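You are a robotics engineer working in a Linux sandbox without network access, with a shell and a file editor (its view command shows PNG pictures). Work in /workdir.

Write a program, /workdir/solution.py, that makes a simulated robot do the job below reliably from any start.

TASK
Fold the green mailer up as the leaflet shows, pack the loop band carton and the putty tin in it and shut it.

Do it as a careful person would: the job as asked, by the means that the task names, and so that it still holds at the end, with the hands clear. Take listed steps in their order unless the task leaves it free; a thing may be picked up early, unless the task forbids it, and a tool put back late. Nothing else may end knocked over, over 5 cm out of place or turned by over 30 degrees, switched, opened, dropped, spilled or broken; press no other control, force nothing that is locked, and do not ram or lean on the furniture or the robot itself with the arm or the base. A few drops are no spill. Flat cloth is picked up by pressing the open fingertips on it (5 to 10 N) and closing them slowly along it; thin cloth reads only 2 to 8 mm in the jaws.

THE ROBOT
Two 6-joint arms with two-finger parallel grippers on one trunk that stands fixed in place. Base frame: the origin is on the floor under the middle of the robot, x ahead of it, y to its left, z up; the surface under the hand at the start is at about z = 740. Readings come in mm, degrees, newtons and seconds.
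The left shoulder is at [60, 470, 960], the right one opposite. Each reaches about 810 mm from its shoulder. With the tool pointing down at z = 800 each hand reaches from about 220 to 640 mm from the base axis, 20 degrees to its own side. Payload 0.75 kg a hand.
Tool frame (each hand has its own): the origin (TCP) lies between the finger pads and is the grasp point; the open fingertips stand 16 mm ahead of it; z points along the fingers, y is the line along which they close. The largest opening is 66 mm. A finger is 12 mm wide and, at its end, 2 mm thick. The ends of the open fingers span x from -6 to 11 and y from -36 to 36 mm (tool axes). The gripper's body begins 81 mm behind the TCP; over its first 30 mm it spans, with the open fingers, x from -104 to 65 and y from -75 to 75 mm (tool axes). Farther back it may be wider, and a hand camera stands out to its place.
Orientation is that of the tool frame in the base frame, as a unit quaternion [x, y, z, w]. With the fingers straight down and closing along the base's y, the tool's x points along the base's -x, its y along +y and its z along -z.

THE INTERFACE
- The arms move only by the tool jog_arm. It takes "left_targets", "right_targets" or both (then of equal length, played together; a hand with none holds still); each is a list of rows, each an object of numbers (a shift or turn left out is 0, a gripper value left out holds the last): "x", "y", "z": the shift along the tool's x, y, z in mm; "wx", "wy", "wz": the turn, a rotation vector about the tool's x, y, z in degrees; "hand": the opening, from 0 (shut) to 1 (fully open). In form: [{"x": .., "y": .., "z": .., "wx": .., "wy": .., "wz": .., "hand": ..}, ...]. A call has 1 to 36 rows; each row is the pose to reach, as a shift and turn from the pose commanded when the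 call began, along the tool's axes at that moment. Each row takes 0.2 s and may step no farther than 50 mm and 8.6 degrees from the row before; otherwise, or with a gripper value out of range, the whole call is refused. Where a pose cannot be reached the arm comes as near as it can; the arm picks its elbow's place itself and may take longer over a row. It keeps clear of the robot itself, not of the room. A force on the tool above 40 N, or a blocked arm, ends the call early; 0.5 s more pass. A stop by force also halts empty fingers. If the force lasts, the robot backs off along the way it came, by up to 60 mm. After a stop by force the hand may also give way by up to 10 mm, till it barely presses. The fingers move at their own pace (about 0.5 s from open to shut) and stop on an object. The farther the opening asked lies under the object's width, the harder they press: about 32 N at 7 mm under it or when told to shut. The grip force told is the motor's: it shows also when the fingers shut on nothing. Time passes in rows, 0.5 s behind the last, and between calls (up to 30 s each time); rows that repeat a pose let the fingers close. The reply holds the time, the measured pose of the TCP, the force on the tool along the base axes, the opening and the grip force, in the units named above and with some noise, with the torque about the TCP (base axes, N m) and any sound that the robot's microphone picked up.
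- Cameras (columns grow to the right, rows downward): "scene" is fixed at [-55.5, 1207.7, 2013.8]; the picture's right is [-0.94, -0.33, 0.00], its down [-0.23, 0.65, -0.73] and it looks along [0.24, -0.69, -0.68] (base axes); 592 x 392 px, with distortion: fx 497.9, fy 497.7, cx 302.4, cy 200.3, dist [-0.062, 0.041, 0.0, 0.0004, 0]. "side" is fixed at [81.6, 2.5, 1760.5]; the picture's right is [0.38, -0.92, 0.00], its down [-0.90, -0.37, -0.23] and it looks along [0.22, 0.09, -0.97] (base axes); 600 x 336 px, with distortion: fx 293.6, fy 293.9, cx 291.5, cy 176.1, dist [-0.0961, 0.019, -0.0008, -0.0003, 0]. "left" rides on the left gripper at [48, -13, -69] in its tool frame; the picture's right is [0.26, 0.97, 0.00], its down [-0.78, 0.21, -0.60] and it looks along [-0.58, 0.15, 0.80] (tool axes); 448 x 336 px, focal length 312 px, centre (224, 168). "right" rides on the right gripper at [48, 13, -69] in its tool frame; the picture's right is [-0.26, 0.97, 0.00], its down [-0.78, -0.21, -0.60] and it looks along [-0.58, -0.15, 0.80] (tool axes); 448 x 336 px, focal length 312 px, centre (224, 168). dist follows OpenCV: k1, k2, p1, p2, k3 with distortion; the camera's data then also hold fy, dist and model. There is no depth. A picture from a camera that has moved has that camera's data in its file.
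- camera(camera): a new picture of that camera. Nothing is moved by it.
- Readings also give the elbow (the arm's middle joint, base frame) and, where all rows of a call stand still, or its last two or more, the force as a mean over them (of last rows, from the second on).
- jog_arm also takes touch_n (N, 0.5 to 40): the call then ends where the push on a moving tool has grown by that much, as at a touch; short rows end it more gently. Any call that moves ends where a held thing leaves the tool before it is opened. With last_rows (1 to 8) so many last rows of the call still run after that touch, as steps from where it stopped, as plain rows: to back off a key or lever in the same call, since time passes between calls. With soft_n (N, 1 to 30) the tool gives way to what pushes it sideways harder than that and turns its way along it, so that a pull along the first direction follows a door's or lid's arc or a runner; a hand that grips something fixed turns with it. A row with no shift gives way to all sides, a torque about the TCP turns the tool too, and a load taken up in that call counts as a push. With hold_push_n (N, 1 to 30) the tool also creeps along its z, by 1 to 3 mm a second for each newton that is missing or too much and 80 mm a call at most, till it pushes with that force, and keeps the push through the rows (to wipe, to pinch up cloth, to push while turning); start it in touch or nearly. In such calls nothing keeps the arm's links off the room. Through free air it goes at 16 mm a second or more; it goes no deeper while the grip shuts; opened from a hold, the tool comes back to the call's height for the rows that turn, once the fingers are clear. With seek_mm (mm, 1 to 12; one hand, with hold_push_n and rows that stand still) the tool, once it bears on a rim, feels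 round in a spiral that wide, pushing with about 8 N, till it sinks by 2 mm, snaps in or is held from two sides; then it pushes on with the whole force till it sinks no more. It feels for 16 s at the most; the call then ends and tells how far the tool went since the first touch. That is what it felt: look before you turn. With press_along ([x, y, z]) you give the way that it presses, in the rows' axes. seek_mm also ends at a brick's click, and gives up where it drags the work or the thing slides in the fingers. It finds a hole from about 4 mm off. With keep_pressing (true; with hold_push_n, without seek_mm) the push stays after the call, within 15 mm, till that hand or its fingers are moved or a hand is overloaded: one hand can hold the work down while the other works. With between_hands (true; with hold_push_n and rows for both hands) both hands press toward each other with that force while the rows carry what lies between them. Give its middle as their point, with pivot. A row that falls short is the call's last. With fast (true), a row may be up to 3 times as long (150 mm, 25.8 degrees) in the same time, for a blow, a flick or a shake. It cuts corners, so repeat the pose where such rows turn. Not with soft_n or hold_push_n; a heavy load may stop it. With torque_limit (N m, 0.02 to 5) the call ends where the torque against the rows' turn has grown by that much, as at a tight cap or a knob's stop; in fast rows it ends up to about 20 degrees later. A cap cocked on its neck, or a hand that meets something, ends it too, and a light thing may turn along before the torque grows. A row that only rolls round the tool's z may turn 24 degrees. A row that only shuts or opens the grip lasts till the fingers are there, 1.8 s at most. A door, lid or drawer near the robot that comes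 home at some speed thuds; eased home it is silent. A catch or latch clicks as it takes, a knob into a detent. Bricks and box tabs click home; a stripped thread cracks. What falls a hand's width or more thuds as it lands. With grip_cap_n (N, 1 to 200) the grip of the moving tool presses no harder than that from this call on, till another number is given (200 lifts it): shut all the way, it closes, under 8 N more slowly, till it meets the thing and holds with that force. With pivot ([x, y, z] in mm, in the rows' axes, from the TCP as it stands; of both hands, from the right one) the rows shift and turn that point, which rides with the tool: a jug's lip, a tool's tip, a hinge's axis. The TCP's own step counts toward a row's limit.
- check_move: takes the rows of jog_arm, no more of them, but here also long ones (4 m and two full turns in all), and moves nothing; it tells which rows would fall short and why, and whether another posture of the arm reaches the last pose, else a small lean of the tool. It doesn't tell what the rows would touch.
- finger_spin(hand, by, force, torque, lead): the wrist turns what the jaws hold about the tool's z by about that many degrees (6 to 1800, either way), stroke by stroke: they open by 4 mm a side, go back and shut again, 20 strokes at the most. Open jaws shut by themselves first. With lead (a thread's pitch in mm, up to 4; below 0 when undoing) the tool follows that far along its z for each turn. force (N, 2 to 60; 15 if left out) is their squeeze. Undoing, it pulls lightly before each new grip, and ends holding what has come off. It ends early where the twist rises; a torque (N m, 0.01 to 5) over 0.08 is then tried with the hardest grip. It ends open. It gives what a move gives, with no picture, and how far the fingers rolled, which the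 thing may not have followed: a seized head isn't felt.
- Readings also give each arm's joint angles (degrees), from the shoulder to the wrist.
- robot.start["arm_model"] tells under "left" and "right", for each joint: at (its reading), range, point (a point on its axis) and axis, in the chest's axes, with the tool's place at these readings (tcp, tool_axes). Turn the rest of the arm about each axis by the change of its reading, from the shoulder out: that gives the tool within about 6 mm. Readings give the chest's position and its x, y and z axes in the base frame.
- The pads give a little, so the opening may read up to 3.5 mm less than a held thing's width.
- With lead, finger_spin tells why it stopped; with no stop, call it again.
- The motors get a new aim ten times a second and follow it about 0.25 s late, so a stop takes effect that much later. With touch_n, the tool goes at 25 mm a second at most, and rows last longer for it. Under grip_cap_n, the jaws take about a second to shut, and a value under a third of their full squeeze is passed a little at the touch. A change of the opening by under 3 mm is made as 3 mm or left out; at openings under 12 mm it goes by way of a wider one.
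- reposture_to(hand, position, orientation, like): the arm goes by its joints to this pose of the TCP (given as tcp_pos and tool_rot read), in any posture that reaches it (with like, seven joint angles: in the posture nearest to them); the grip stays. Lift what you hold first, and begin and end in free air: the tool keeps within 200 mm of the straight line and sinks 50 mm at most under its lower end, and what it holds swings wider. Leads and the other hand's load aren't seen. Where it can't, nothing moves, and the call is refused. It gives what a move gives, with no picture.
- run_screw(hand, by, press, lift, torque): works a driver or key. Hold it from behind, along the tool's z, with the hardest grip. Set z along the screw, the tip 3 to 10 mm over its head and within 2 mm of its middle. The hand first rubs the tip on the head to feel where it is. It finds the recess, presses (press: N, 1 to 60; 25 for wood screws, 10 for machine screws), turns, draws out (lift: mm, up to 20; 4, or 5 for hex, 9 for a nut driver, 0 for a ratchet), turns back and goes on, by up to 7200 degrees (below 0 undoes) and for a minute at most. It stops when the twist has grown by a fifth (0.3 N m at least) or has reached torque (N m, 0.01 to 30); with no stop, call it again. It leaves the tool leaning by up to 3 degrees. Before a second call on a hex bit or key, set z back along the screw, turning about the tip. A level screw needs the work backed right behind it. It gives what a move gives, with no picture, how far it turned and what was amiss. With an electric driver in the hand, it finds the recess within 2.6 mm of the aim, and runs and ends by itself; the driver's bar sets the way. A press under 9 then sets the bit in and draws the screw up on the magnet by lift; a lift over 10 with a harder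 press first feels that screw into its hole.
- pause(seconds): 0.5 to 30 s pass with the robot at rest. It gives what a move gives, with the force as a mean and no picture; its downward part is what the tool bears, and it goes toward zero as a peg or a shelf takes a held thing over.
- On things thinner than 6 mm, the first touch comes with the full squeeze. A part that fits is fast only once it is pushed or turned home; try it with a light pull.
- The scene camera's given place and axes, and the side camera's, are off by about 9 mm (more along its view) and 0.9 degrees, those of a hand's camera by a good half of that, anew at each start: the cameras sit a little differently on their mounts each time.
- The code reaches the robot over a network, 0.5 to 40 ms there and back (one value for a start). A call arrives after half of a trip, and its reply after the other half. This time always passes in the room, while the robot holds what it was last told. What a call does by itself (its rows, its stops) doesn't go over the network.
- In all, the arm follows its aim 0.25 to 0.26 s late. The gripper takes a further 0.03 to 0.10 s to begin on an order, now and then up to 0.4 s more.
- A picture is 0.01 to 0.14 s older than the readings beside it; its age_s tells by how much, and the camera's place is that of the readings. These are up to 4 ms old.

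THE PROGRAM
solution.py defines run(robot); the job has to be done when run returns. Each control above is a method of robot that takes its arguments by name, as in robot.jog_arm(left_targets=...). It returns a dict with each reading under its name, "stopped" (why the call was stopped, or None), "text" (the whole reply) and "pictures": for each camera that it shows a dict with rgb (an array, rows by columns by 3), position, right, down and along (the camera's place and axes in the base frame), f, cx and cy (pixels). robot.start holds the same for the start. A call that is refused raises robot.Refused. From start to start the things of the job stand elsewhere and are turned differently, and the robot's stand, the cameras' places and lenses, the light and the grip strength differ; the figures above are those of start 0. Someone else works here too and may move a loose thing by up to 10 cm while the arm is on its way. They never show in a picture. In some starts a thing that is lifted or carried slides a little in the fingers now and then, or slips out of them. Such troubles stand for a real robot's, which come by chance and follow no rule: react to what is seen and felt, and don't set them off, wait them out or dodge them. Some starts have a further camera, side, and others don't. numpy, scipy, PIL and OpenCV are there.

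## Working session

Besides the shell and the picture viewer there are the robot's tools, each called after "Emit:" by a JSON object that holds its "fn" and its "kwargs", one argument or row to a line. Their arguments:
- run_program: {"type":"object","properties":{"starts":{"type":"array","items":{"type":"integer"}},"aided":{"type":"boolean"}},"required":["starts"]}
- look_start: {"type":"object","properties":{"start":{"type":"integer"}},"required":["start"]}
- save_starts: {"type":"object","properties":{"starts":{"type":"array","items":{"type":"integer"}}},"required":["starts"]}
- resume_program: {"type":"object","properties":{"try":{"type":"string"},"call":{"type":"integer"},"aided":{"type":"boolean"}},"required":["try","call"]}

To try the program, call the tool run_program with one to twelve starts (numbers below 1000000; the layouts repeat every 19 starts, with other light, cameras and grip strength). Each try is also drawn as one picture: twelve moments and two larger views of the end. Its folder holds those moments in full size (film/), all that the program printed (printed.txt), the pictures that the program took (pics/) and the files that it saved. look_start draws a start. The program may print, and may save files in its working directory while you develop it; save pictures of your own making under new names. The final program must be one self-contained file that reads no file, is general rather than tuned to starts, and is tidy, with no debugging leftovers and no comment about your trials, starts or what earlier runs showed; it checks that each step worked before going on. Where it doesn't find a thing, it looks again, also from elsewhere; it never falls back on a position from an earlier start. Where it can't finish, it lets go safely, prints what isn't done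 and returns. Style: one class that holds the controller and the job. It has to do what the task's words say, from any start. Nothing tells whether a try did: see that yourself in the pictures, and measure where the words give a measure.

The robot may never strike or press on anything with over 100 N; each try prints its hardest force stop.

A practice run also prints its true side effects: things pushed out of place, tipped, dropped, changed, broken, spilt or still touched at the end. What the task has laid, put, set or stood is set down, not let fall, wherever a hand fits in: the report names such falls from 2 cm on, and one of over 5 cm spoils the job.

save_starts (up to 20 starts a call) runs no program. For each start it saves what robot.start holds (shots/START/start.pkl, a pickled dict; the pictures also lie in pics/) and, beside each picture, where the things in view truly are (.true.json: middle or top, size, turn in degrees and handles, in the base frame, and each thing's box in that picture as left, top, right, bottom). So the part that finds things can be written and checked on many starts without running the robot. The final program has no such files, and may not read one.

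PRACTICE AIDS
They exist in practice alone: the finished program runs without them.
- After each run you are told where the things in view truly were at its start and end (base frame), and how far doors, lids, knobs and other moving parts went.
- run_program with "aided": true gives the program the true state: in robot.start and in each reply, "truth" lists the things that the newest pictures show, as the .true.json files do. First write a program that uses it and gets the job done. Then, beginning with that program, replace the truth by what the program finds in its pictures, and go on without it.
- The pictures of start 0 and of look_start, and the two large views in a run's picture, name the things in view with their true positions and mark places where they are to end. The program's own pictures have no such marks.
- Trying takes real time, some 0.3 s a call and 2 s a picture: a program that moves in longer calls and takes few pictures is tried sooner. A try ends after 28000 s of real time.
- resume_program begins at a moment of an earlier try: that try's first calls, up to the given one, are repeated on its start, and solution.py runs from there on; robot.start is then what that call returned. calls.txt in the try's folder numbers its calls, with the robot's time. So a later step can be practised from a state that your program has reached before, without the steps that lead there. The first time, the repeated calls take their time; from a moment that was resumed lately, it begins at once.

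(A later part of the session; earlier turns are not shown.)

View /workdir/dev/a.png

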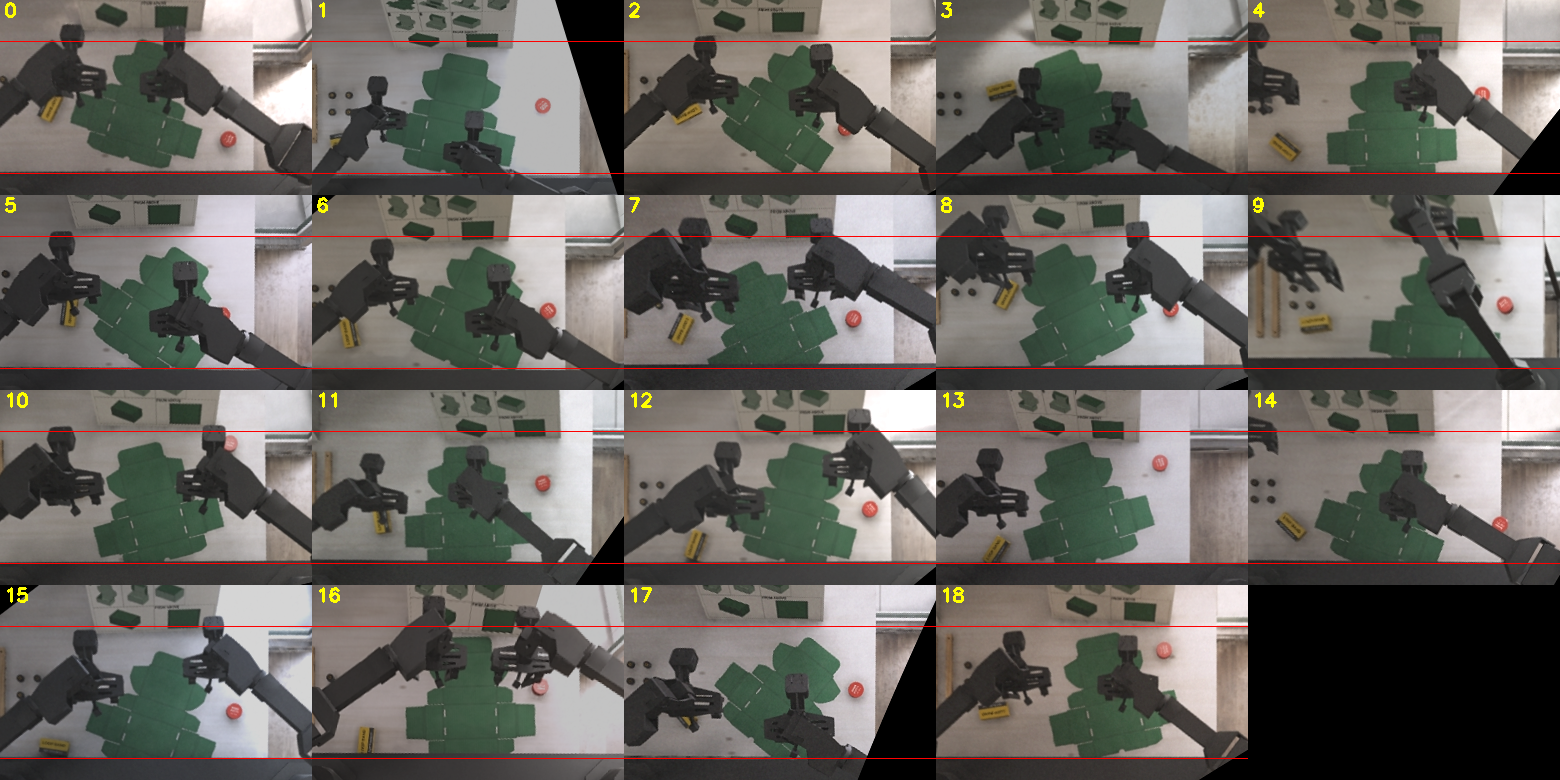

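```bash
cd /workdir && ls && ls src dev runs && wc -l src/*.py dev/*.py
```

```text
__pycache__
dev
pics
runs
shots
solution.py
src
start0
dev:
a.png
all_scene.png
all_side.png
b.png
common.py
core.py
d.py
e1.py
e10.py
e2.py
e3.py
e4.py
e5.py
e6.py
e7.py
e8.py
e9.py
fing1.py
fing2.py
fit1.py
fit10.py
fit2.py
fit3.py
fit4.py
fit5.py
fit6.py
fit7.py
fit8.py
fit9.py
flat.pkl
flat2.pkl
free_left.png
free_right.png
geo1.py
half.npy
kin.py
last.sh
lib.py
mk.sh
mk2.sh
mont.py
mosaic.png
mounts.pkl
plat.py
poses.pkl
rect.py
t1.py
t2.py
vis0.py

runs:
002_start0
003_start0
004_start0
005_start16
006_start16
007_start16
008_start16
009_start16
010_start16
010_start3
011_start16
011_start9
012_start16
013_start16
014_start16
015_start16
016_start16
017_start16
018_start16
019_start16

src:
a_head.py
b_arm.py
c_calib.py
  188 src/a_head.py
  181 src/b_arm.py
  172 src/c_calib.py
    5 dev/common.py
   16 dev/core.py
   62 dev/d.py
   19 dev/e1.py
   14 dev/e10.py
   21 dev/e2.py
   21 dev/e3.py
   34 dev/e4.py
   41 dev/e5.py
   14 dev/e6.py
   26 dev/e7.py
   32 dev/e8.py
   31 dev/e9.py
   14 dev/fing1.py
   29 dev/fing2.py
   25 dev/fit1.py
    6 dev/fit10.py
   30 dev/fit2.py
   39 dev/fit3.py
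   38 dev/fit4.py
   42 dev/fit5.py
   34 dev/fit6.py
   24 dev/fit7.py
   45 dev/fit8.py
   19 dev/fit9.py
   17 dev/geo1.py
   28 dev/kin.py
  109 dev/lib.py
   32 dev/mont.py
   25 dev/plat.py
   17 dev/rect.py
   18 dev/t1.py
   12 dev/t2.py
   58 dev/vis0.py
 1538 total
```

```bash
cd /workdir && cat src/a_head.py src/b_arm.py
```

```text
"""Folds the green mailer, packs the carton and the tin in it and shuts it.

Lengths are in mm, forces in N. Mailer frame: origin under the middle of the floor, u toward the
lid, v to the left, w up. The pose of a hand is the point between its fingertips and its tool axes.
"""
from collections import namedtuple

import cv2
import numpy as np
from scipy import ndimage
from scipy.optimize import least_squares
from scipy.spatial.transform import Rotation

HANDS = ('left', 'right')
SIDE = {'left': 1, 'right': -1}
TABLE = 740.0
X, Y, Z = np.eye(3)

# The arms: lengths, ranges, and how far the soft joints (degrees) yield to a torque (N m).
UPPER_ARM, FOREARM, HAND_LENGTH = np.array([60.0, 0.0, 300.0]), 300.0, 199.7
JOINT_MIN = np.radians([-175, -104, 2, -175, -105, -175])
JOINT_MAX = np.radians([175, 70, 178, 175, 126, 175])
JOINT_GIVE = np.array([0.2, 0.14, 0.21, 0.4, 0.35, 0.5])
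JOINT_BIAS = np.array([-0.06, 0.05, 0.0, 0.04, 0.17, 0.0])
JOINT_DRAG = np.array([0.12, 0.25, 0.33, 0.13, 0.19, 0.13])
TIP = np.array([3.9, 0.0, 16.0])
OPENING = 66.0
FINGER_LINES = np.array([[(-9.67, 35.24, -10), (-1.05, 33, 16)], [(-1.05, 33, 16), (8.91, 33, 16)],
                         [(8.91, 34.67, 16), (14.49, 45.26, -10)]])

HAND_HULL = np.array([(x, y, z) for x in (-104, 65) for y in (-75, 75) for z in (-81, -111)]
                     + [(x, y, -200) for x in (-40, 40) for y in (-40, 40)], float)
STAND_FRONT, STAND_TOP = 175.0, 835.0

# Views of the flat blank: u, v of the spot looked at, distance, tilt, heading and roll of the hand.
SURVEY_VIEWS = [(70, 20, 380, 0, 0, 0), (40, 110, 300, -10, 0, 60), (0, 170, 240, 0, 0, 95), (30, 140, 240, 25, 50, -10),
                (120, 60, 300, 20, 0, 10), (60, 40, 260, 15, 0, -60), (60, 140, 220, 20, -50, 40),
                (90, 120, 190, -10, 0, -20)]

# The left half of the flat blank's outline.
CARD = 3.0
HALF_OUTLINE = [
    (-113, 0), (-116.2, 8.5), (-124.1, 11.2), (-124.1, 95), (-122.1, 95), (-120, 127.1), (-106.2, 152),
    (-67.5, 152), (-65, 149), (-65, 95), (-61.7, 98.3), (-62.6, 161.3), (-58.5, 161.3), (-55.4, 228.5),
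    (-45, 228.5), (-43, 229.7), (-22, 229.7), (-20, 228.5), (20, 228.5), (22, 229.7), (43, 229.7),
    (45, 228.5), (55.4, 228.5), (58.5, 161.3), (62.6, 161.3), (61.7, 98.3), (65, 95), (65, 149),
    (67.5, 152), (106.2, 152), (120, 127.1), (122.1, 95), (124.1, 95), (124.1, 87.2), (127.5, 87.2),
    (129.5, 98.4), (138.5, 112.3), (153.3, 125.7), (177.4, 140.7), (218.6, 140.7), (237.5, 87.2),
    (244.5, 87.4), (244.5, 82.2), (281.4, 82.2), (290, 79.4), (297.1, 73.2), (301, 63.4), (301, 0)]
OUTLINE = np.array(HALF_OUTLINE + [(u, -v) for u, v in HALF_OUTLINE[-2:0:-1]], float)

Pose = namedtuple('Pose', 'p R gap push', defaults=(None, (0.0, 0.0, 0.0)))


class Failed(Exception):
    """A step that cannot be finished."""


def unit(v):
    v = np.asarray(v, float)
    return v / np.linalg.norm(v)


def sin(degrees):
    return np.sin(np.radians(degrees))


def cos(degrees):
    return np.cos(np.radians(degrees))


def turn(rotvec):
    """The matrix of a rotation vector given in degrees."""
    return cv2.Rodrigues(np.radians(np.asarray(rotvec, float)))[0]


def rotvec(R):
    return Rotation.from_matrix(R).as_rotvec(degrees=True)


def tool_axes(fingers, back):
    """Tool axes from the way the fingers point and, roughly, the side that the camera is on."""
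    z = unit(fingers)
    x = unit(back - z * (z @ back))
    return np.column_stack([x, np.cross(z, x), z])


def about_y(a):
    c, s = np.cos(a), np.sin(a)
    return np.array([[c, 0, s], [0, 1, 0], [-s, 0, c]])


def about_z(a):
    c, s = np.cos(a), np.sin(a)
    return np.array([[c, -s, 0], [s, c, 0], [0, 0, 1]])


def shoulder(hand):
    return np.array([60.0, 470.0 * SIDE[hand], 960.0])


def forward(hand, q):
    """TCP, tool axes, joint axes and a point on each axis, for the joint angles q (radians)."""
    side, base = SIDE[hand], shoulder(hand)
    waist = about_z(-side * q[0])
    upper = waist @ about_y(q[1])
    fore = upper @ about_y(q[2])
    rolled = fore @ about_z(-side * q[3])
    R = rolled @ about_y(q[4]) @ about_z(-side * q[5])
    elbow = base + upper @ UPPER_ARM
    wrist = elbow + fore[:, 2] * FOREARM
    axes = np.array([-side * Z, waist[:, 1], waist[:, 1], -side * fore[:, 2], rolled[:, 1], -side * R[:, 2]])
    return wrist + R[:, 2] * HAND_LENGTH, R, axes, np.array([base, base, elbow, wrist, wrist, wrist])


def inverse(hand, p, R):
    """The joint angles for a pose of the TCP, with elbow up and wrist down; None if out of reach."""
    side, wrist = SIDE[hand], p - R[:, 2] * HAND_LENGTH - shoulder(hand)
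    upper, kink = np.linalg.norm(UPPER_ARM), np.arctan2(UPPER_ARM[0], UPPER_ARM[2])
    stretch = (wrist @ wrist - upper ** 2 - FOREARM ** 2) / (2 * upper * FOREARM)
    if abs(stretch) > 1:
        return None
    bend, heading = np.arccos(stretch), np.arctan2(wrist[1], wrist[0])
    lift = (np.arctan2(np.hypot(*wrist[:2]), wrist[2])
            - np.arctan2(FOREARM * np.sin(bend), upper + FOREARM * np.cos(bend)))
    M = (about_z(heading) @ about_y(lift + bend)).T @ R
    return np.array([-side * heading, lift - kink, bend + kink, -side * np.arctan2(M[1, 2], M[0, 2]),
                     np.arccos(np.clip(M[2, 2], -1, 1)), -side * np.arctan2(M[2, 1], -M[2, 0])])


def project(picture, place, axes, points):
    """The pixels of points, for a camera at place with the axes right, down and along as columns."""
    d = (points - place) @ axes
    x, y = np.moveaxis(d[..., :2] / np.maximum(d[..., 2:], 1.0), -1, 0)
    if 'dist' in picture:
        k1, k2, p1, p2, k3 = picture['dist']
        r = np.minimum(x * x + y * y, 3)
        gain = 1 + k1 * r + k2 * r * r + k3 * r ** 3
        x, y = x * gain + 2 * p1 * x * y + p2 * (r + 2 * x * x), y * gain + p1 * (r + 2 * y * y) + 2 * p2 * x * y
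    return np.stack([picture['f'] * x + picture['cx'], picture.get('fy', picture['f']) * y + picture['cy']], -1)


def camera_pose(picture):
    U, _, V = np.linalg.svd(np.array([picture['right'], picture['down'], picture['along']], float).T)
    return np.array(picture['position'], float), U @ V


def sample(image, pixels, outside=0.0):
    return ndimage.map_coordinates(image, [pixels[..., 1], pixels[..., 0]], order=1, cval=outside)


def chroma(rgb):
    return rgb.astype(np.float32) @ np.float32([-0.5, 1, -0.5])


def greenness(rgb):
    f = cv2.GaussianBlur(rgb.astype(np.float32), (0, 0), 0.7)
    return (f[..., 1] - np.maximum(f[..., 0], f[..., 2] - 2)) / (f.mean(-1) + 12)


def edge_points(polygon, step):
    """Points along a polygon's sides and the direction of the side at each."""
    points, ways = [], []
    for a, b in zip(polygon, np.roll(polygon, -1, 0)):
        length = np.linalg.norm(b - a)
        if length >= 6:
            n = max(1, int((length - 4) / step))
            points.append(a + ((2 + (np.arange(n) + 0.5) / n * (length - 4)) / length)[:, None] * (b - a))
            ways.append(np.tile((b - a) / length, (n, 1)))
    return np.vstack(points), np.vstack(ways)


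def edge_normals(picture, camera, points, ways, outward):
    """Pixels of edge points and the unit normals of the edges there, on the side of outward."""
    pixels = project(picture, *camera, points)
    along = project(picture, *camera, points + 0.5 * ways) - pixels
    normals = np.column_stack([-along[:, 1], along[:, 0]])
    normals *= np.sign((normals * (project(picture, *camera, points + 0.5 * outward) - pixels)).sum(1))[:, None]
    return pixels, normals / (np.linalg.norm(normals, axis=1)[:, None] + 1e-9)


def half_level(image, pixels, normals):
    """How far along the normals a nearby fall of the image lies, and how high it is."""
    profile = sample(image, pixels[:, None] + np.arange(-4, 4.1, 0.5)[:, None] * normals[:, None])
    high, low = profile[:, :3].mean(1), profile[:, -3:].mean(1)
    return 0.5 * ((profile[:, 2:-2] - low[:, None]) / (high - low + 1e-6)[:, None]).sum(1) - 3.25, high - low


class MailerPacker:
    """The controller of both arms and the job."""

    def __init__(self, robot):
        self.robot = robot
        self.reading = robot.start
        self.command = {}
        self.drift = {hand: np.zeros(6) for hand in HANDS}
        self.aim = {}
        self.errors = {hand: np.zeros(18) for hand in HANDS}
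        self.mount = {}
        self.clear_view = {}
        self.sightings = []
        self.box = None
        for hand in HANDS:
            place, axes = camera_pose(robot.start['pictures'][hand])
            p, R = forward(hand, self.joints(hand))[:2]
            self.mount[hand] = R.T @ (place - p), R.T @ axes
            self.aim[hand] = self.pose(hand)

    # ---------------------------------------------------------------- where the hands truly are

    def joints(self, hand):
        R = Rotation.from_quat(self.reading[hand + '_tool_rot']).as_matrix()
        q = inverse(hand, np.array(self.reading[hand + '_tcp_pos'], float), R)
        return q if q is not None else np.radians(np.delete(self.reading[hand + '_joint angles'], 2))

    def true_tool(self, hand, q, errors=None):
        """The TCP and tool axes at the joint readings q, with the arm's errors taken out.

        errors: six joint offsets, shift and turn of the arm's base, shift and turn of its camera.
        """
        e = self.errors[hand] if errors is None else errors
        p, R = forward(hand, q + np.radians(e[:6]))[:2]
        lean = turn(e[9:12])
        return shoulder(hand) + e[6:9] + lean @ (p - shoulder(hand)), lean @ R

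    def true_camera(self, hand, q, errors=None):
        e = self.errors[hand] if errors is None else errors
        p, R = self.true_tool(hand, q, e)
        place, axes = self.mount[hand]
        return p + R @ (place + e[12:15]), R @ turn(e[15:18]) @ axes

    def pose(self, hand):
        p, R = self.true_tool(hand, self.joints(hand))
        return Pose(p + R @ TIP, R, self.reading[hand + '_gripper_width'])

    def joints_for(self, hand, pose):
        """The joint readings at which the hand truly has this pose; None if it cannot."""
        e = self.errors[hand]
        back = turn(-e[9:12])
        q = inverse(hand, shoulder(hand) + back @ (pose.p - pose.R @ TIP - shoulder(hand) - e[6:9]), back @ pose.R)
        if q is None:
            return None
        q = q - np.radians(e[:6])
        return q if (q > JOINT_MIN + 0.03).all() and (q < JOINT_MAX - 0.03).all() and q[2] > 0.3 else None

    @staticmethod
    def room(pose):
        """How far the hand's body is from the table and from the stand that the arms are on."""
        body = pose.p + (HAND_HULL - TIP) @ pose.R.T
        points = np.vstack([body, (body + pose.p) / 2, pose.p])
        return min(body[:, 2].min() - TABLE, np.maximum(points[:, 0] - STAND_FRONT, points[:, 2] - STAND_TOP).min())

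    # ---------------------------------------------------------------- moving

    @staticmethod
    def loads(hand, q, push):
        """The joint torques (N m) that bear the arm's weight, and those that make the push."""
        p, R, axes, points = forward(hand, q)
        masses = ((0.8, points[1:3].mean(0), 2), (0.75, points[2:4].mean(0), 3),
                  (0.9, points[3] + R @ [-15, 0, 75], 6))
        weight = np.zeros(6)
        for mass, centre, n in masses:
            weight[:n] += 9.81e-3 * mass * np.cross(axes, centre - points)[:n, 2]
        return weight, 1e-3 * np.cross(axes, p + R @ TIP - points) @ np.asarray(push, float)

    def motor_pose(self, hand, q, push, drift):
        """What to command so that the soft, dragging joints come to rest at q."""
        weight, work = self.loads(hand, q, push)
        drag = JOINT_DRAG + np.array([0, 0.07 * abs(weight[1]), 0, 0, 0, 0])
        return forward(hand, q + np.radians(JOINT_BIAS + JOINT_GIVE * (weight + work) + drag * drift))[:2]

    def anchor(self, hand):
        """Commands the present pose anew, so that later shifts start from a known command."""
        here = self.pose(hand)
        self.drift[hand] = np.zeros(6)
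        p, R = self.motor_pose(hand, self.joints(hand), here.push, 0.0)
        self.reading = self.robot.reposture_to(hand=hand, position=p.tolist(),
                                               orientation=Rotation.from_matrix(R).as_quat().tolist())
        self.command[hand], self.aim[hand] = (p, R), here._replace(gap=self.aim[hand].gap)

    def steps(self, paths, speed, spin):
        """Both hands' paths cut into rows; a path that is shorter waits at its end."""
        rows = {hand: [] for hand in paths}
        last = {hand: self.aim[hand] for hand in paths}
        for k in range(max(map(len, paths.values()))):
            goals = {hand: path[min(k, len(path) - 1)] for hand, path in paths.items()}
            turns = {hand: rotvec(last[hand].R.T @ goal.R) for hand, goal in goals.items()}
            n = max(max(np.linalg.norm(goal.p - last[hand].p) / speed, np.linalg.norm(turns[hand]) / spin)
                    for hand, goal in goals.items())
            n = max(1, int(np.ceil(5 * n - 1e-6)))
            for hand, goal in goals.items():
                a = last[hand]
                gap = a.gap if goal.gap is None else goal.gap
                for t in np.arange(1, n + 1) / n:
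                    rows[hand].append(Pose(a.p + t * (goal.p - a.p), a.R @ turn(t * turns[hand]),
                                           a.gap + t * (gap - a.gap),
                                           (1 - t) * np.asarray(a.push) + t * np.asarray(goal.push)))
                last[hand] = rows[hand][-1]
        return rows

    def move(self, speed=150.0, spin=33.0, rest=0, **paths):
        """Takes the hands along straight pieces through lists of poses (mm/s, degrees/s)."""
        paths = {hand: [path] if isinstance(path, Pose) else list(path) for hand, path in paths.items()}
        rows = self.steps(paths, speed, spin)
        plan = {}
        for hand in rows:
            plan[hand] = self.motor_rows(hand, rows[hand] + rows[hand][-1:] * rest)
        count = len(next(iter(plan.values())))
        for first in range(0, count, 36):
            if not self.play({hand: plan[hand][first:first + 36] for hand in plan}):
                return False
        return True

    def motor_rows(self, hand, poses):
        drift, rows = self.drift[hand], []
        q = self.joints_for(hand, self.aim[hand])
        q = self.joints(hand) if q is None else q
        for pose in poses:
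            before, q = q, self.joints_for(hand, pose)
            if q is None:
                raise Failed(f'the {hand} hand cannot reach {np.round(pose.p).tolist()}')
            drift = np.clip(drift + np.degrees(q - before) / 0.15, -1, 1)
            rows.append((pose, drift, self.motor_pose(hand, q, pose.push, drift)))
        return rows

    def play(self, plan):
        """One call of jog_arm; tells whether it ran to its end."""
        targets = {}
        for hand, rows in plan.items():
            p0, R0 = self.command[hand]
            targets[hand + '_targets'] = [
                dict(zip(('x', 'y', 'z', 'wx', 'wy', 'wz', 'hand'),
                         map(float, [*R0.T @ (p - p0), *rotvec(R0.T @ R), np.clip(pose.gap / OPENING, 0, 1)])))
                for pose, _, (p, R) in rows]
        self.reading = self.robot.jog_arm(**targets)
        whole = not self.reading['stopped'] and 'out of reach' not in self.reading['text']
        for hand, rows in plan.items():
            self.aim[hand], self.drift[hand], self.command[hand] = rows[-1]
            if not whole:
                self.aim[hand], self.command[hand] = self.pose(hand), forward(hand, self.joints(hand))[:2]
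        return whole

    def swing(self, **goals):
        """Takes the hands to their goals through free air, joint by joint."""
        paths = {}
        for hand, goal in goals.items():
            a, b = self.joints(hand), self.joints_for(hand, goal)
            if b is None:
                raise Failed(f'the {hand} hand cannot reach {np.round(goal.p).tolist()}')
            low = min(self.aim[hand].p[2], goal.p[2])
            paths[hand] = []
            for t in np.linspace(0, 1, 7)[1:-1]:
                p, R = self.true_tool(hand, a + t * (b - a))
                p = p + R @ TIP
                paths[hand].append(Pose(np.append(p[:2], max(p[2], low)), R, goal.gap))
            paths[hand].append(goal)
        return self.move(speed=190.0, spin=35.0, rest=1, **paths)

    # ---------------------------------------------------------------- the mailer's frame

    def at(self, u, v, w):
        return np.array([*self.box[:2], TABLE]) + self.way(u, v, w)

    def way(self, u, v, w):
        return about_z(np.radians(self.box[2])) @ np.array([u, v, w], float)

    def local(self, p):
        return about_z(-np.radians(self.box[2])) @ (p - np.array([*self.box[:2], TABLE]))
```

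```bash
cd /workdir && cat src/c_calib.py dev/d.py dev/mk2.sh dev/last.sh
```

```text
    # ---------------------------------------------------------------- finding the flat blank

    def look(self, hand):
        picture = dict(self.robot.camera(camera=hand)['pictures'][hand], hand=hand, q=self.joints(hand))
        picture['green'], picture['chroma'] = greenness(picture['rgb']), chroma(picture['rgb'])
        return picture

    def find_blank(self, views):
        """Place and heading of the flat blank from (picture, camera) pairs, and how well it fits."""
        cell = 4.0
        xs, ys = np.arange(-150, 800, cell), np.arange(-700, 700, cell)
        grid = np.stack([*np.meshgrid(xs, ys), np.full((len(ys), len(xs)), TABLE + CARD)], -1)
        votes = np.zeros(grid.shape[:2], np.float32)
        for picture, camera in views:
            green, light = greenness(picture['rgb']), picture['rgb'].mean(-1)
            card = green > 0.1
            level = np.median(light[card]) if card.sum() > 200 else 80.0
            vote = card.astype(np.float32) - (~card & (light > 1.15 * level))
            votes += sample(vote, project(picture, *camera, grid)) * ((grid - camera[0]) @ camera[1][:, 2] > 50)
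        votes, best = np.clip(votes, -1, 1), (0.0, None)
        for heading in np.arange(-60, 61, 2.0):
            shape = np.zeros((171, 171), np.uint8)
            corners = OUTLINE @ about_z(np.radians(heading))[:2, :2].T / cell + 85
            cv2.fillPoly(shape, [np.int32(np.round(corners * 8))], 1, shift=3)
            template = 2.0 * shape - cv2.dilate(shape, np.ones((11, 11), np.uint8))
            score = cv2.matchTemplate(votes, template.astype(np.float32), cv2.TM_CCORR) / np.abs(template).sum()
            row, column = np.unravel_index(score.argmax(), score.shape)
            if score.max() > best[0]:
                best = score.max(), np.array([xs[column + 85], ys[row + 85], heading])
        return best[1], best[0]

    def trace_outline(self, picture, ranges):
        """Fits a hand camera's pose to the flat blank's outline; gives the edge points found."""
        points, ways = (np.column_stack([a, np.zeros(len(a))]) for a in edge_points(OUTLINE, 3.0))
        points, outward = points + CARD * Z, np.cross(Z, ways)
        green = picture['green'] / max(0.15, np.median(picture['green'][picture['green'] > 0.1]))
        usable = self.clear_view[picture['hand']].astype(np.float32)
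        place, axes = self.true_camera(picture['hand'], picture['q'])
        place, axes = self.local(place), about_z(-np.radians(self.box[2])) @ axes
        pivot, x = place - 100 * axes[:, 2], np.zeros(6)

        def camera(x):
            R = turn(x[3:] / 3.5)
            return pivot + R @ (place - pivot) + x[:3], R @ axes

        for reach in ranges:
            pixels, normals = edge_normals(picture, camera(x), points, ways, outward)
            shifts = np.arange(-reach - 2, reach + 2.1, 0.5)
            line = pixels[:, None] + shifts[:, None] * normals[:, None]
            g, free = sample(green, line), sample(usable, line) > 0.99
            falls = ((g[:, 4:-5] >= 0.5) & (g[:, 5:-4] < 0.5) & (g[:, :-9] > 0.6) & (g[:, 9:] < 0.35)
                     & free[:, :-9] & free[:, 9:])
            shift = shifts[4:-5][np.where(falls, np.abs(shifts[4:-5]), np.inf).argmin(1)] + 0.25
            ahead = (points - camera(x)[0]) @ camera(x)[1][:, 2] > 30
            found = falls.any(1) & ahead
            if reach <= 5:
                fine, height = half_level(picture['chroma'], pixels + shift[:, None] * normals, normals)
                shift, found = shift + fine, found & (height > 8)
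            if found.sum() < 30:
                return None
            seen, edges, normals = points[found], (pixels + shift[:, None] * normals)[found], normals[found]
            fit = least_squares(
                lambda x: np.append(((project(picture, *camera(x), seen) - edges) * normals).sum(1), x * reach / 150),
                x, loss='cauchy', f_scale=max(0.5, reach / 4))
            x = fit.x
        good = np.flatnonzero(np.abs(fit.fun[:-6]) < 1)
        in_view = (sample(usable, pixels) > 0.99) & ahead
        if len(good) < max(40, 0.6 * in_view.sum()):
            return None
        good = good[np.linspace(0, len(good) - 1, 40).astype(int)]
        return dict(picture, points=seen[good], edges=edges[good], normals=normals[good])

    def trace_fingers(self, hand, pictures):
        """Finds the open fingers' outlines, and with them where the camera sits on the hand."""
        backdrop = cv2.GaussianBlur(np.max([p['chroma'] for p in pictures], 0), (0, 0), 0.6)
        dark = np.max([p['rgb'].mean(-1) for p in pictures], 0)
        fingers = (backdrop < 0.35 * np.percentile(backdrop, 70)) & (dark < 0.75 * np.percentile(dark, 90))
        self.clear_view[hand] = ~ndimage.binary_dilation(ndimage.binary_opening(fingers, iterations=2), iterations=4)
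        t = np.linspace(0.2, 0.8, 6)[:, None]
        lines = np.vstack([FINGER_LINES, FINGER_LINES * [1, -1, 1]])
        points = np.vstack([a + t * (b - a) for a, b in lines])
        ways = np.repeat([unit(b - a) for a, b in lines], len(t), 0)
        inward = np.repeat([X, -Z, -X] * 2, len(t), 0)
        place, axes = self.mount[hand]
        picture = pictures[0]
        pixels, normals = edge_normals(picture, (place, axes), points, ways, inward)
        shifts = np.stack(np.meshgrid(*[np.arange(-15, 15.1, 1.0)] * 3), -1).reshape(-1, 1, 3)
        tries = project(picture, place, axes, points - shifts)
        soft = cv2.GaussianBlur(backdrop, (0, 0), 2.0)
        x = shifts[(sample(soft, tries - 3 * normals) - sample(soft, tries + 3 * normals)).sum(1).argmax(), 0]
        for _ in range(4):
            pixels, normals = edge_normals(picture, (place + x, axes), points, ways, inward)
            shift, height = half_level(backdrop, pixels, normals)
            found = height > 8
            edges = pixels + np.clip(shift, -3, 3)[:, None] * normals
            fit = least_squares(lambda x: ((project(picture, place + x, axes, points) - edges) * normals).sum(1)[found],
                                x, loss='soft_l1')
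            x = fit.x
        if found.mean() < 0.7 or np.median(np.abs(fit.fun)) > 0.8:
            return False
        self.errors[hand][12:15] = x
        self.sightings.append(dict(picture, q=None, points=points[found], edges=edges[found], normals=normals[found]))
        return True

    def adjust(self):
        """Fits both arms' errors and the blank's place to all sightings."""
        spread = np.tile([3, 2, 2, 3, 3, 3, 3, 3, 3, 0.5, 0.5, 0.5, 6, 6, 6, 0.3, 0.3, 0.3], 2)

        def misses(x):
            errors, heading = dict(zip(HANDS, x[:36].reshape(2, 18))), about_z(np.radians(x[38]))
            parts = [0.6 * x[:36] / spread]
            for s in self.sightings:
                e, points = errors[s['hand']], s['points']
                if s['q'] is None:
                    place, axes = self.mount[s['hand']]
                    camera = place + e[12:15], turn(e[15:18]) @ axes
                else:
                    camera, points = self.true_camera(s['hand'], s['q'], e), points @ heading.T + [*x[36:38], TABLE]
                parts.append(((project(s, *camera, points) - s['edges']) * s['normals']).sum(1) * 0.5)
            return np.concatenate(parts)

        fit = least_squares(misses, np.concatenate([self.errors['left'], self.errors['right'], self.box]), method='lm')
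        self.errors, self.box = dict(zip(HANDS, fit.x[:36].reshape(2, 18))), fit.x[36:]
        for hand in HANDS:
            self.aim[hand] = self.pose(hand)._replace(gap=self.aim[hand].gap)
        return 2 * np.sqrt(np.mean(fit.fun[36:] ** 2))

    def view_pose(self, hand, spot, distance, tilt, heading, roll):
        """The hand's pose from which its camera sees the spot in the middle of the picture."""
        outward = np.arctan2(*(spot - shoulder(hand))[1::-1]) + np.radians(SIDE[hand] * heading)
        R = about_z(outward) @ turn(-tilt * Y) @ turn(SIDE[hand] * roll * Z) @ tool_axes(-Z, -X)
        place, axes = self.mount[hand]
        return Pose(spot - distance * R @ axes[:, 2] + R @ (TIP - place), R, OPENING)

    def park_pose(self, hand):
        return Pose(np.array([340.0, 400.0 * SIDE[hand], 980.0]), tool_axes(-Z, -X), OPENING)

    def survey(self):
        """Finds the blank and, by looking at it from many sides, the errors of arms and cameras."""
        for hand in HANDS:
            self.anchor(hand)
        self.swing(**{hand: self.park_pose(hand) for hand in HANDS})
        fixed = [self.robot.camera(camera=c)['pictures'][c] for c in self.robot.start['pictures'] if c not in HANDS]
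        self.box, score = self.find_blank([(picture, camera_pose(picture)) for picture in fixed])
        self.note('blank', self.box, score)
        for hand in HANDS:
            pictures = []
            for u, v, distance, *angles in SURVEY_VIEWS:
                for step in (0, 25, 50, 75):
                    spot = self.at(u, SIDE[hand] * v, 0) + step * SIDE[hand] * Y
                    pose = self.view_pose(hand, spot, distance, *angles)
                    pose.p[:] += max(0, 25 - self.room(pose)) * (X + Z) + max(0, TABLE + 60 - pose.p[2]) * Z
                    if self.joints_for(hand, pose) is not None:
                        self.swing(**{hand: pose})
                        pictures.append(self.look(hand))
                        break
            self.swing(**{hand: self.park_pose(hand)})
            self.note('fingers', self.trace_fingers(hand, pictures))
            self.take_in(pictures)

    def take_in(self, pictures):
        """Adds the pictures to the sightings; each that fits makes the others easier to fit."""
        waiting = list(pictures)
        for _ in range(2):
            for picture in list(waiting):
                sighting = self.trace_outline(picture, (45, 30, 20, 12, 8, 5, 3, 3))
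                if sighting:
                    self.sightings.append(sighting)
                    waiting = [p for p in waiting if p is not picture]
                    miss = self.adjust()
                self.note('traced', sighting is not None, sighting and miss)


import pickle, time, traceback
class Spy:
    def __init__(s,robot,dev): s._r=robot; s._d=dev; s.start=robot.start; s.Refused=robot.Refused
    def __getattr__(s,name):
        def call(**kw):
            r=getattr(s._r,name)(**kw); s._d.seen(name,kw,r); return r
        return call
def fmt(v,d=0):
    if isinstance(v,(np.ndarray,list,tuple)): return ','.join(fmt(t,d) for t in v)
    if isinstance(v,(float,np.floating)): return f'{v:.{d}f}'
    return str(v)
class Dev(MailerPacker):
    def __init__(s,robot):
        s.f=open('log.txt','w'); s.rec=[]; s.n=0; s.tag=''; s.loud=False; s.angles={}; s.truth=robot.start.get('truth'); s.snaps={}; s.tbox=None
        if 'arm_model' in robot.start and len(robot.start.get('pictures',{}))>2: MailerPacker.__init__(s,Spy(robot,s))
        else: s.robot=Spy(robot,s); s.reading=robot.start
    def note(s,*a): print(s.n,*[fmt(x,2) for x in a],file=s.f,flush=True)
    def tsum(s):
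        t=s.truth or []; o=[]
        for x in t:
            n=x['name']
            if n=='green mailer': s.tbox=np.array([*x['centre'][:2],x['yaw']+90.]); o.append('@%d,%d,%d y%d t%d'%(*x['centre'],x['yaw']+90,x['tilt']))
            elif 'now' in x:
                k=''.join(w[0] for w in n.split()[2:]).upper(); s.angles[k]=x['now']
                if abs(x['now'])>0.5: o.append(k+':%g'%x['now'])
        return ' '.join(sorted(o))
    def seen(s,name,kw,r):
        s.n+=1
        if 'truth' in r: s.truth=r['truth']
        d=dict(kind='cam' if name=='camera' else name,n=s.n,tag=s.tag,cam=kw.get('camera'),reply=dict(r),state={k:v for k,v in s.reading.items() if k not in('pictures','text','truth')},box=None if s.box is None else s.box.copy(),errors={h:e.copy() for h,e in s.errors.items()})
        s.rec.append(d); t=s.tsum()
        if name=='camera' and s.loud: s.note('cam',kw['camera'],s.tag,t)
    def play(s,plan):
        ok=MailerPacker.play(s,plan); r=s.reading
        extra=[l[:110] for l in r['text'].split('\n') if not l.startswith(('t:','left_','right_','chest','left joints allow','right joints allow','truth','stop'))]
        s.rec[-1]['cmd']=dict(s.command); s.rec[-1]['aim']={h:tuple(a) for h,a in s.aim.items()}
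        if s.loud or not ok or extra:
            o=[]
            for h,rows in plan.items():
                a=rows[-1][0]; p=s.pose(h); B=about_z(-np.radians(s.box[2])) if s.box is not None else np.eye(3)
                o.append(f"{h[0]} {fmt(s.local(a.p)) if s.box is not None else ''} e {fmt(B@(p.p-a.p),1)} F {fmt(B@r[h+'_ft_force'])} g{p.gap:.0f}")
            s.note(s.tag,' | '.join(o),(r['stopped'] or '')[:60],*extra,s.tsum())
        return ok
    def shot(s,*cams,tag=None):
        if tag is not None: s.tag=tag
        for c in cams: s.robot.camera(camera=c)
    SKIP=('robot','f','rec','snaps','reading','truth')
    def snap(s,name):
        st={k:v for k,v in s.__dict__.items() if k not in s.SKIP}; st['aim']={h:tuple(a) for h,a in s.aim.items()}
        pickle.dump(st,open(f'snap_{name}.pkl','wb')); s.note('SNAP',name)
    def restore(s,run,name):
        st=pickle.load(open(f'/workdir/runs/{run}/snap_{name}.pkl','rb')); s.__dict__.update(st); s.aim={h:Pose(*a) for h,a in st['aim'].items()}
def finger(d,uvw,f,inward,gap,push=(0,0,0),cam=-1):
    """pose with the outer finger's inner tip edge at uvw; inward = way toward the other finger"""
    z=unit(d.way(*f)); y=d.way(*inward); y=unit(y-z*(y@z)); R=tool_axes(z,cam*np.cross(y,z))
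    return Pose(d.at(*uvw)+y*gap/2,R,gap,d.way(*push))
def run(robot):
    d=Dev(robot)
    try: main(d)
    except Exception: d.note(traceback.format_exc()[-700:])
    finally: pickle.dump(d.rec,open('rec.pkl','wb'))
#!/bin/sh
cd /workdir; cat src/*.py dev/d.py "$@" > solution.py; python3 -m py_compile solution.py
#!/bin/bash
# prints the log of the newest run from line $1 on
cd /workdir; R=$(ls -d runs/* | tail -1); echo $R; paste -s $R/log.txt | sed 's/\t>>/ >>/g; s/\t/\n/g; s/  */ /g' | tail -n +${1:-1} | cut -c1-${2:-260}
```

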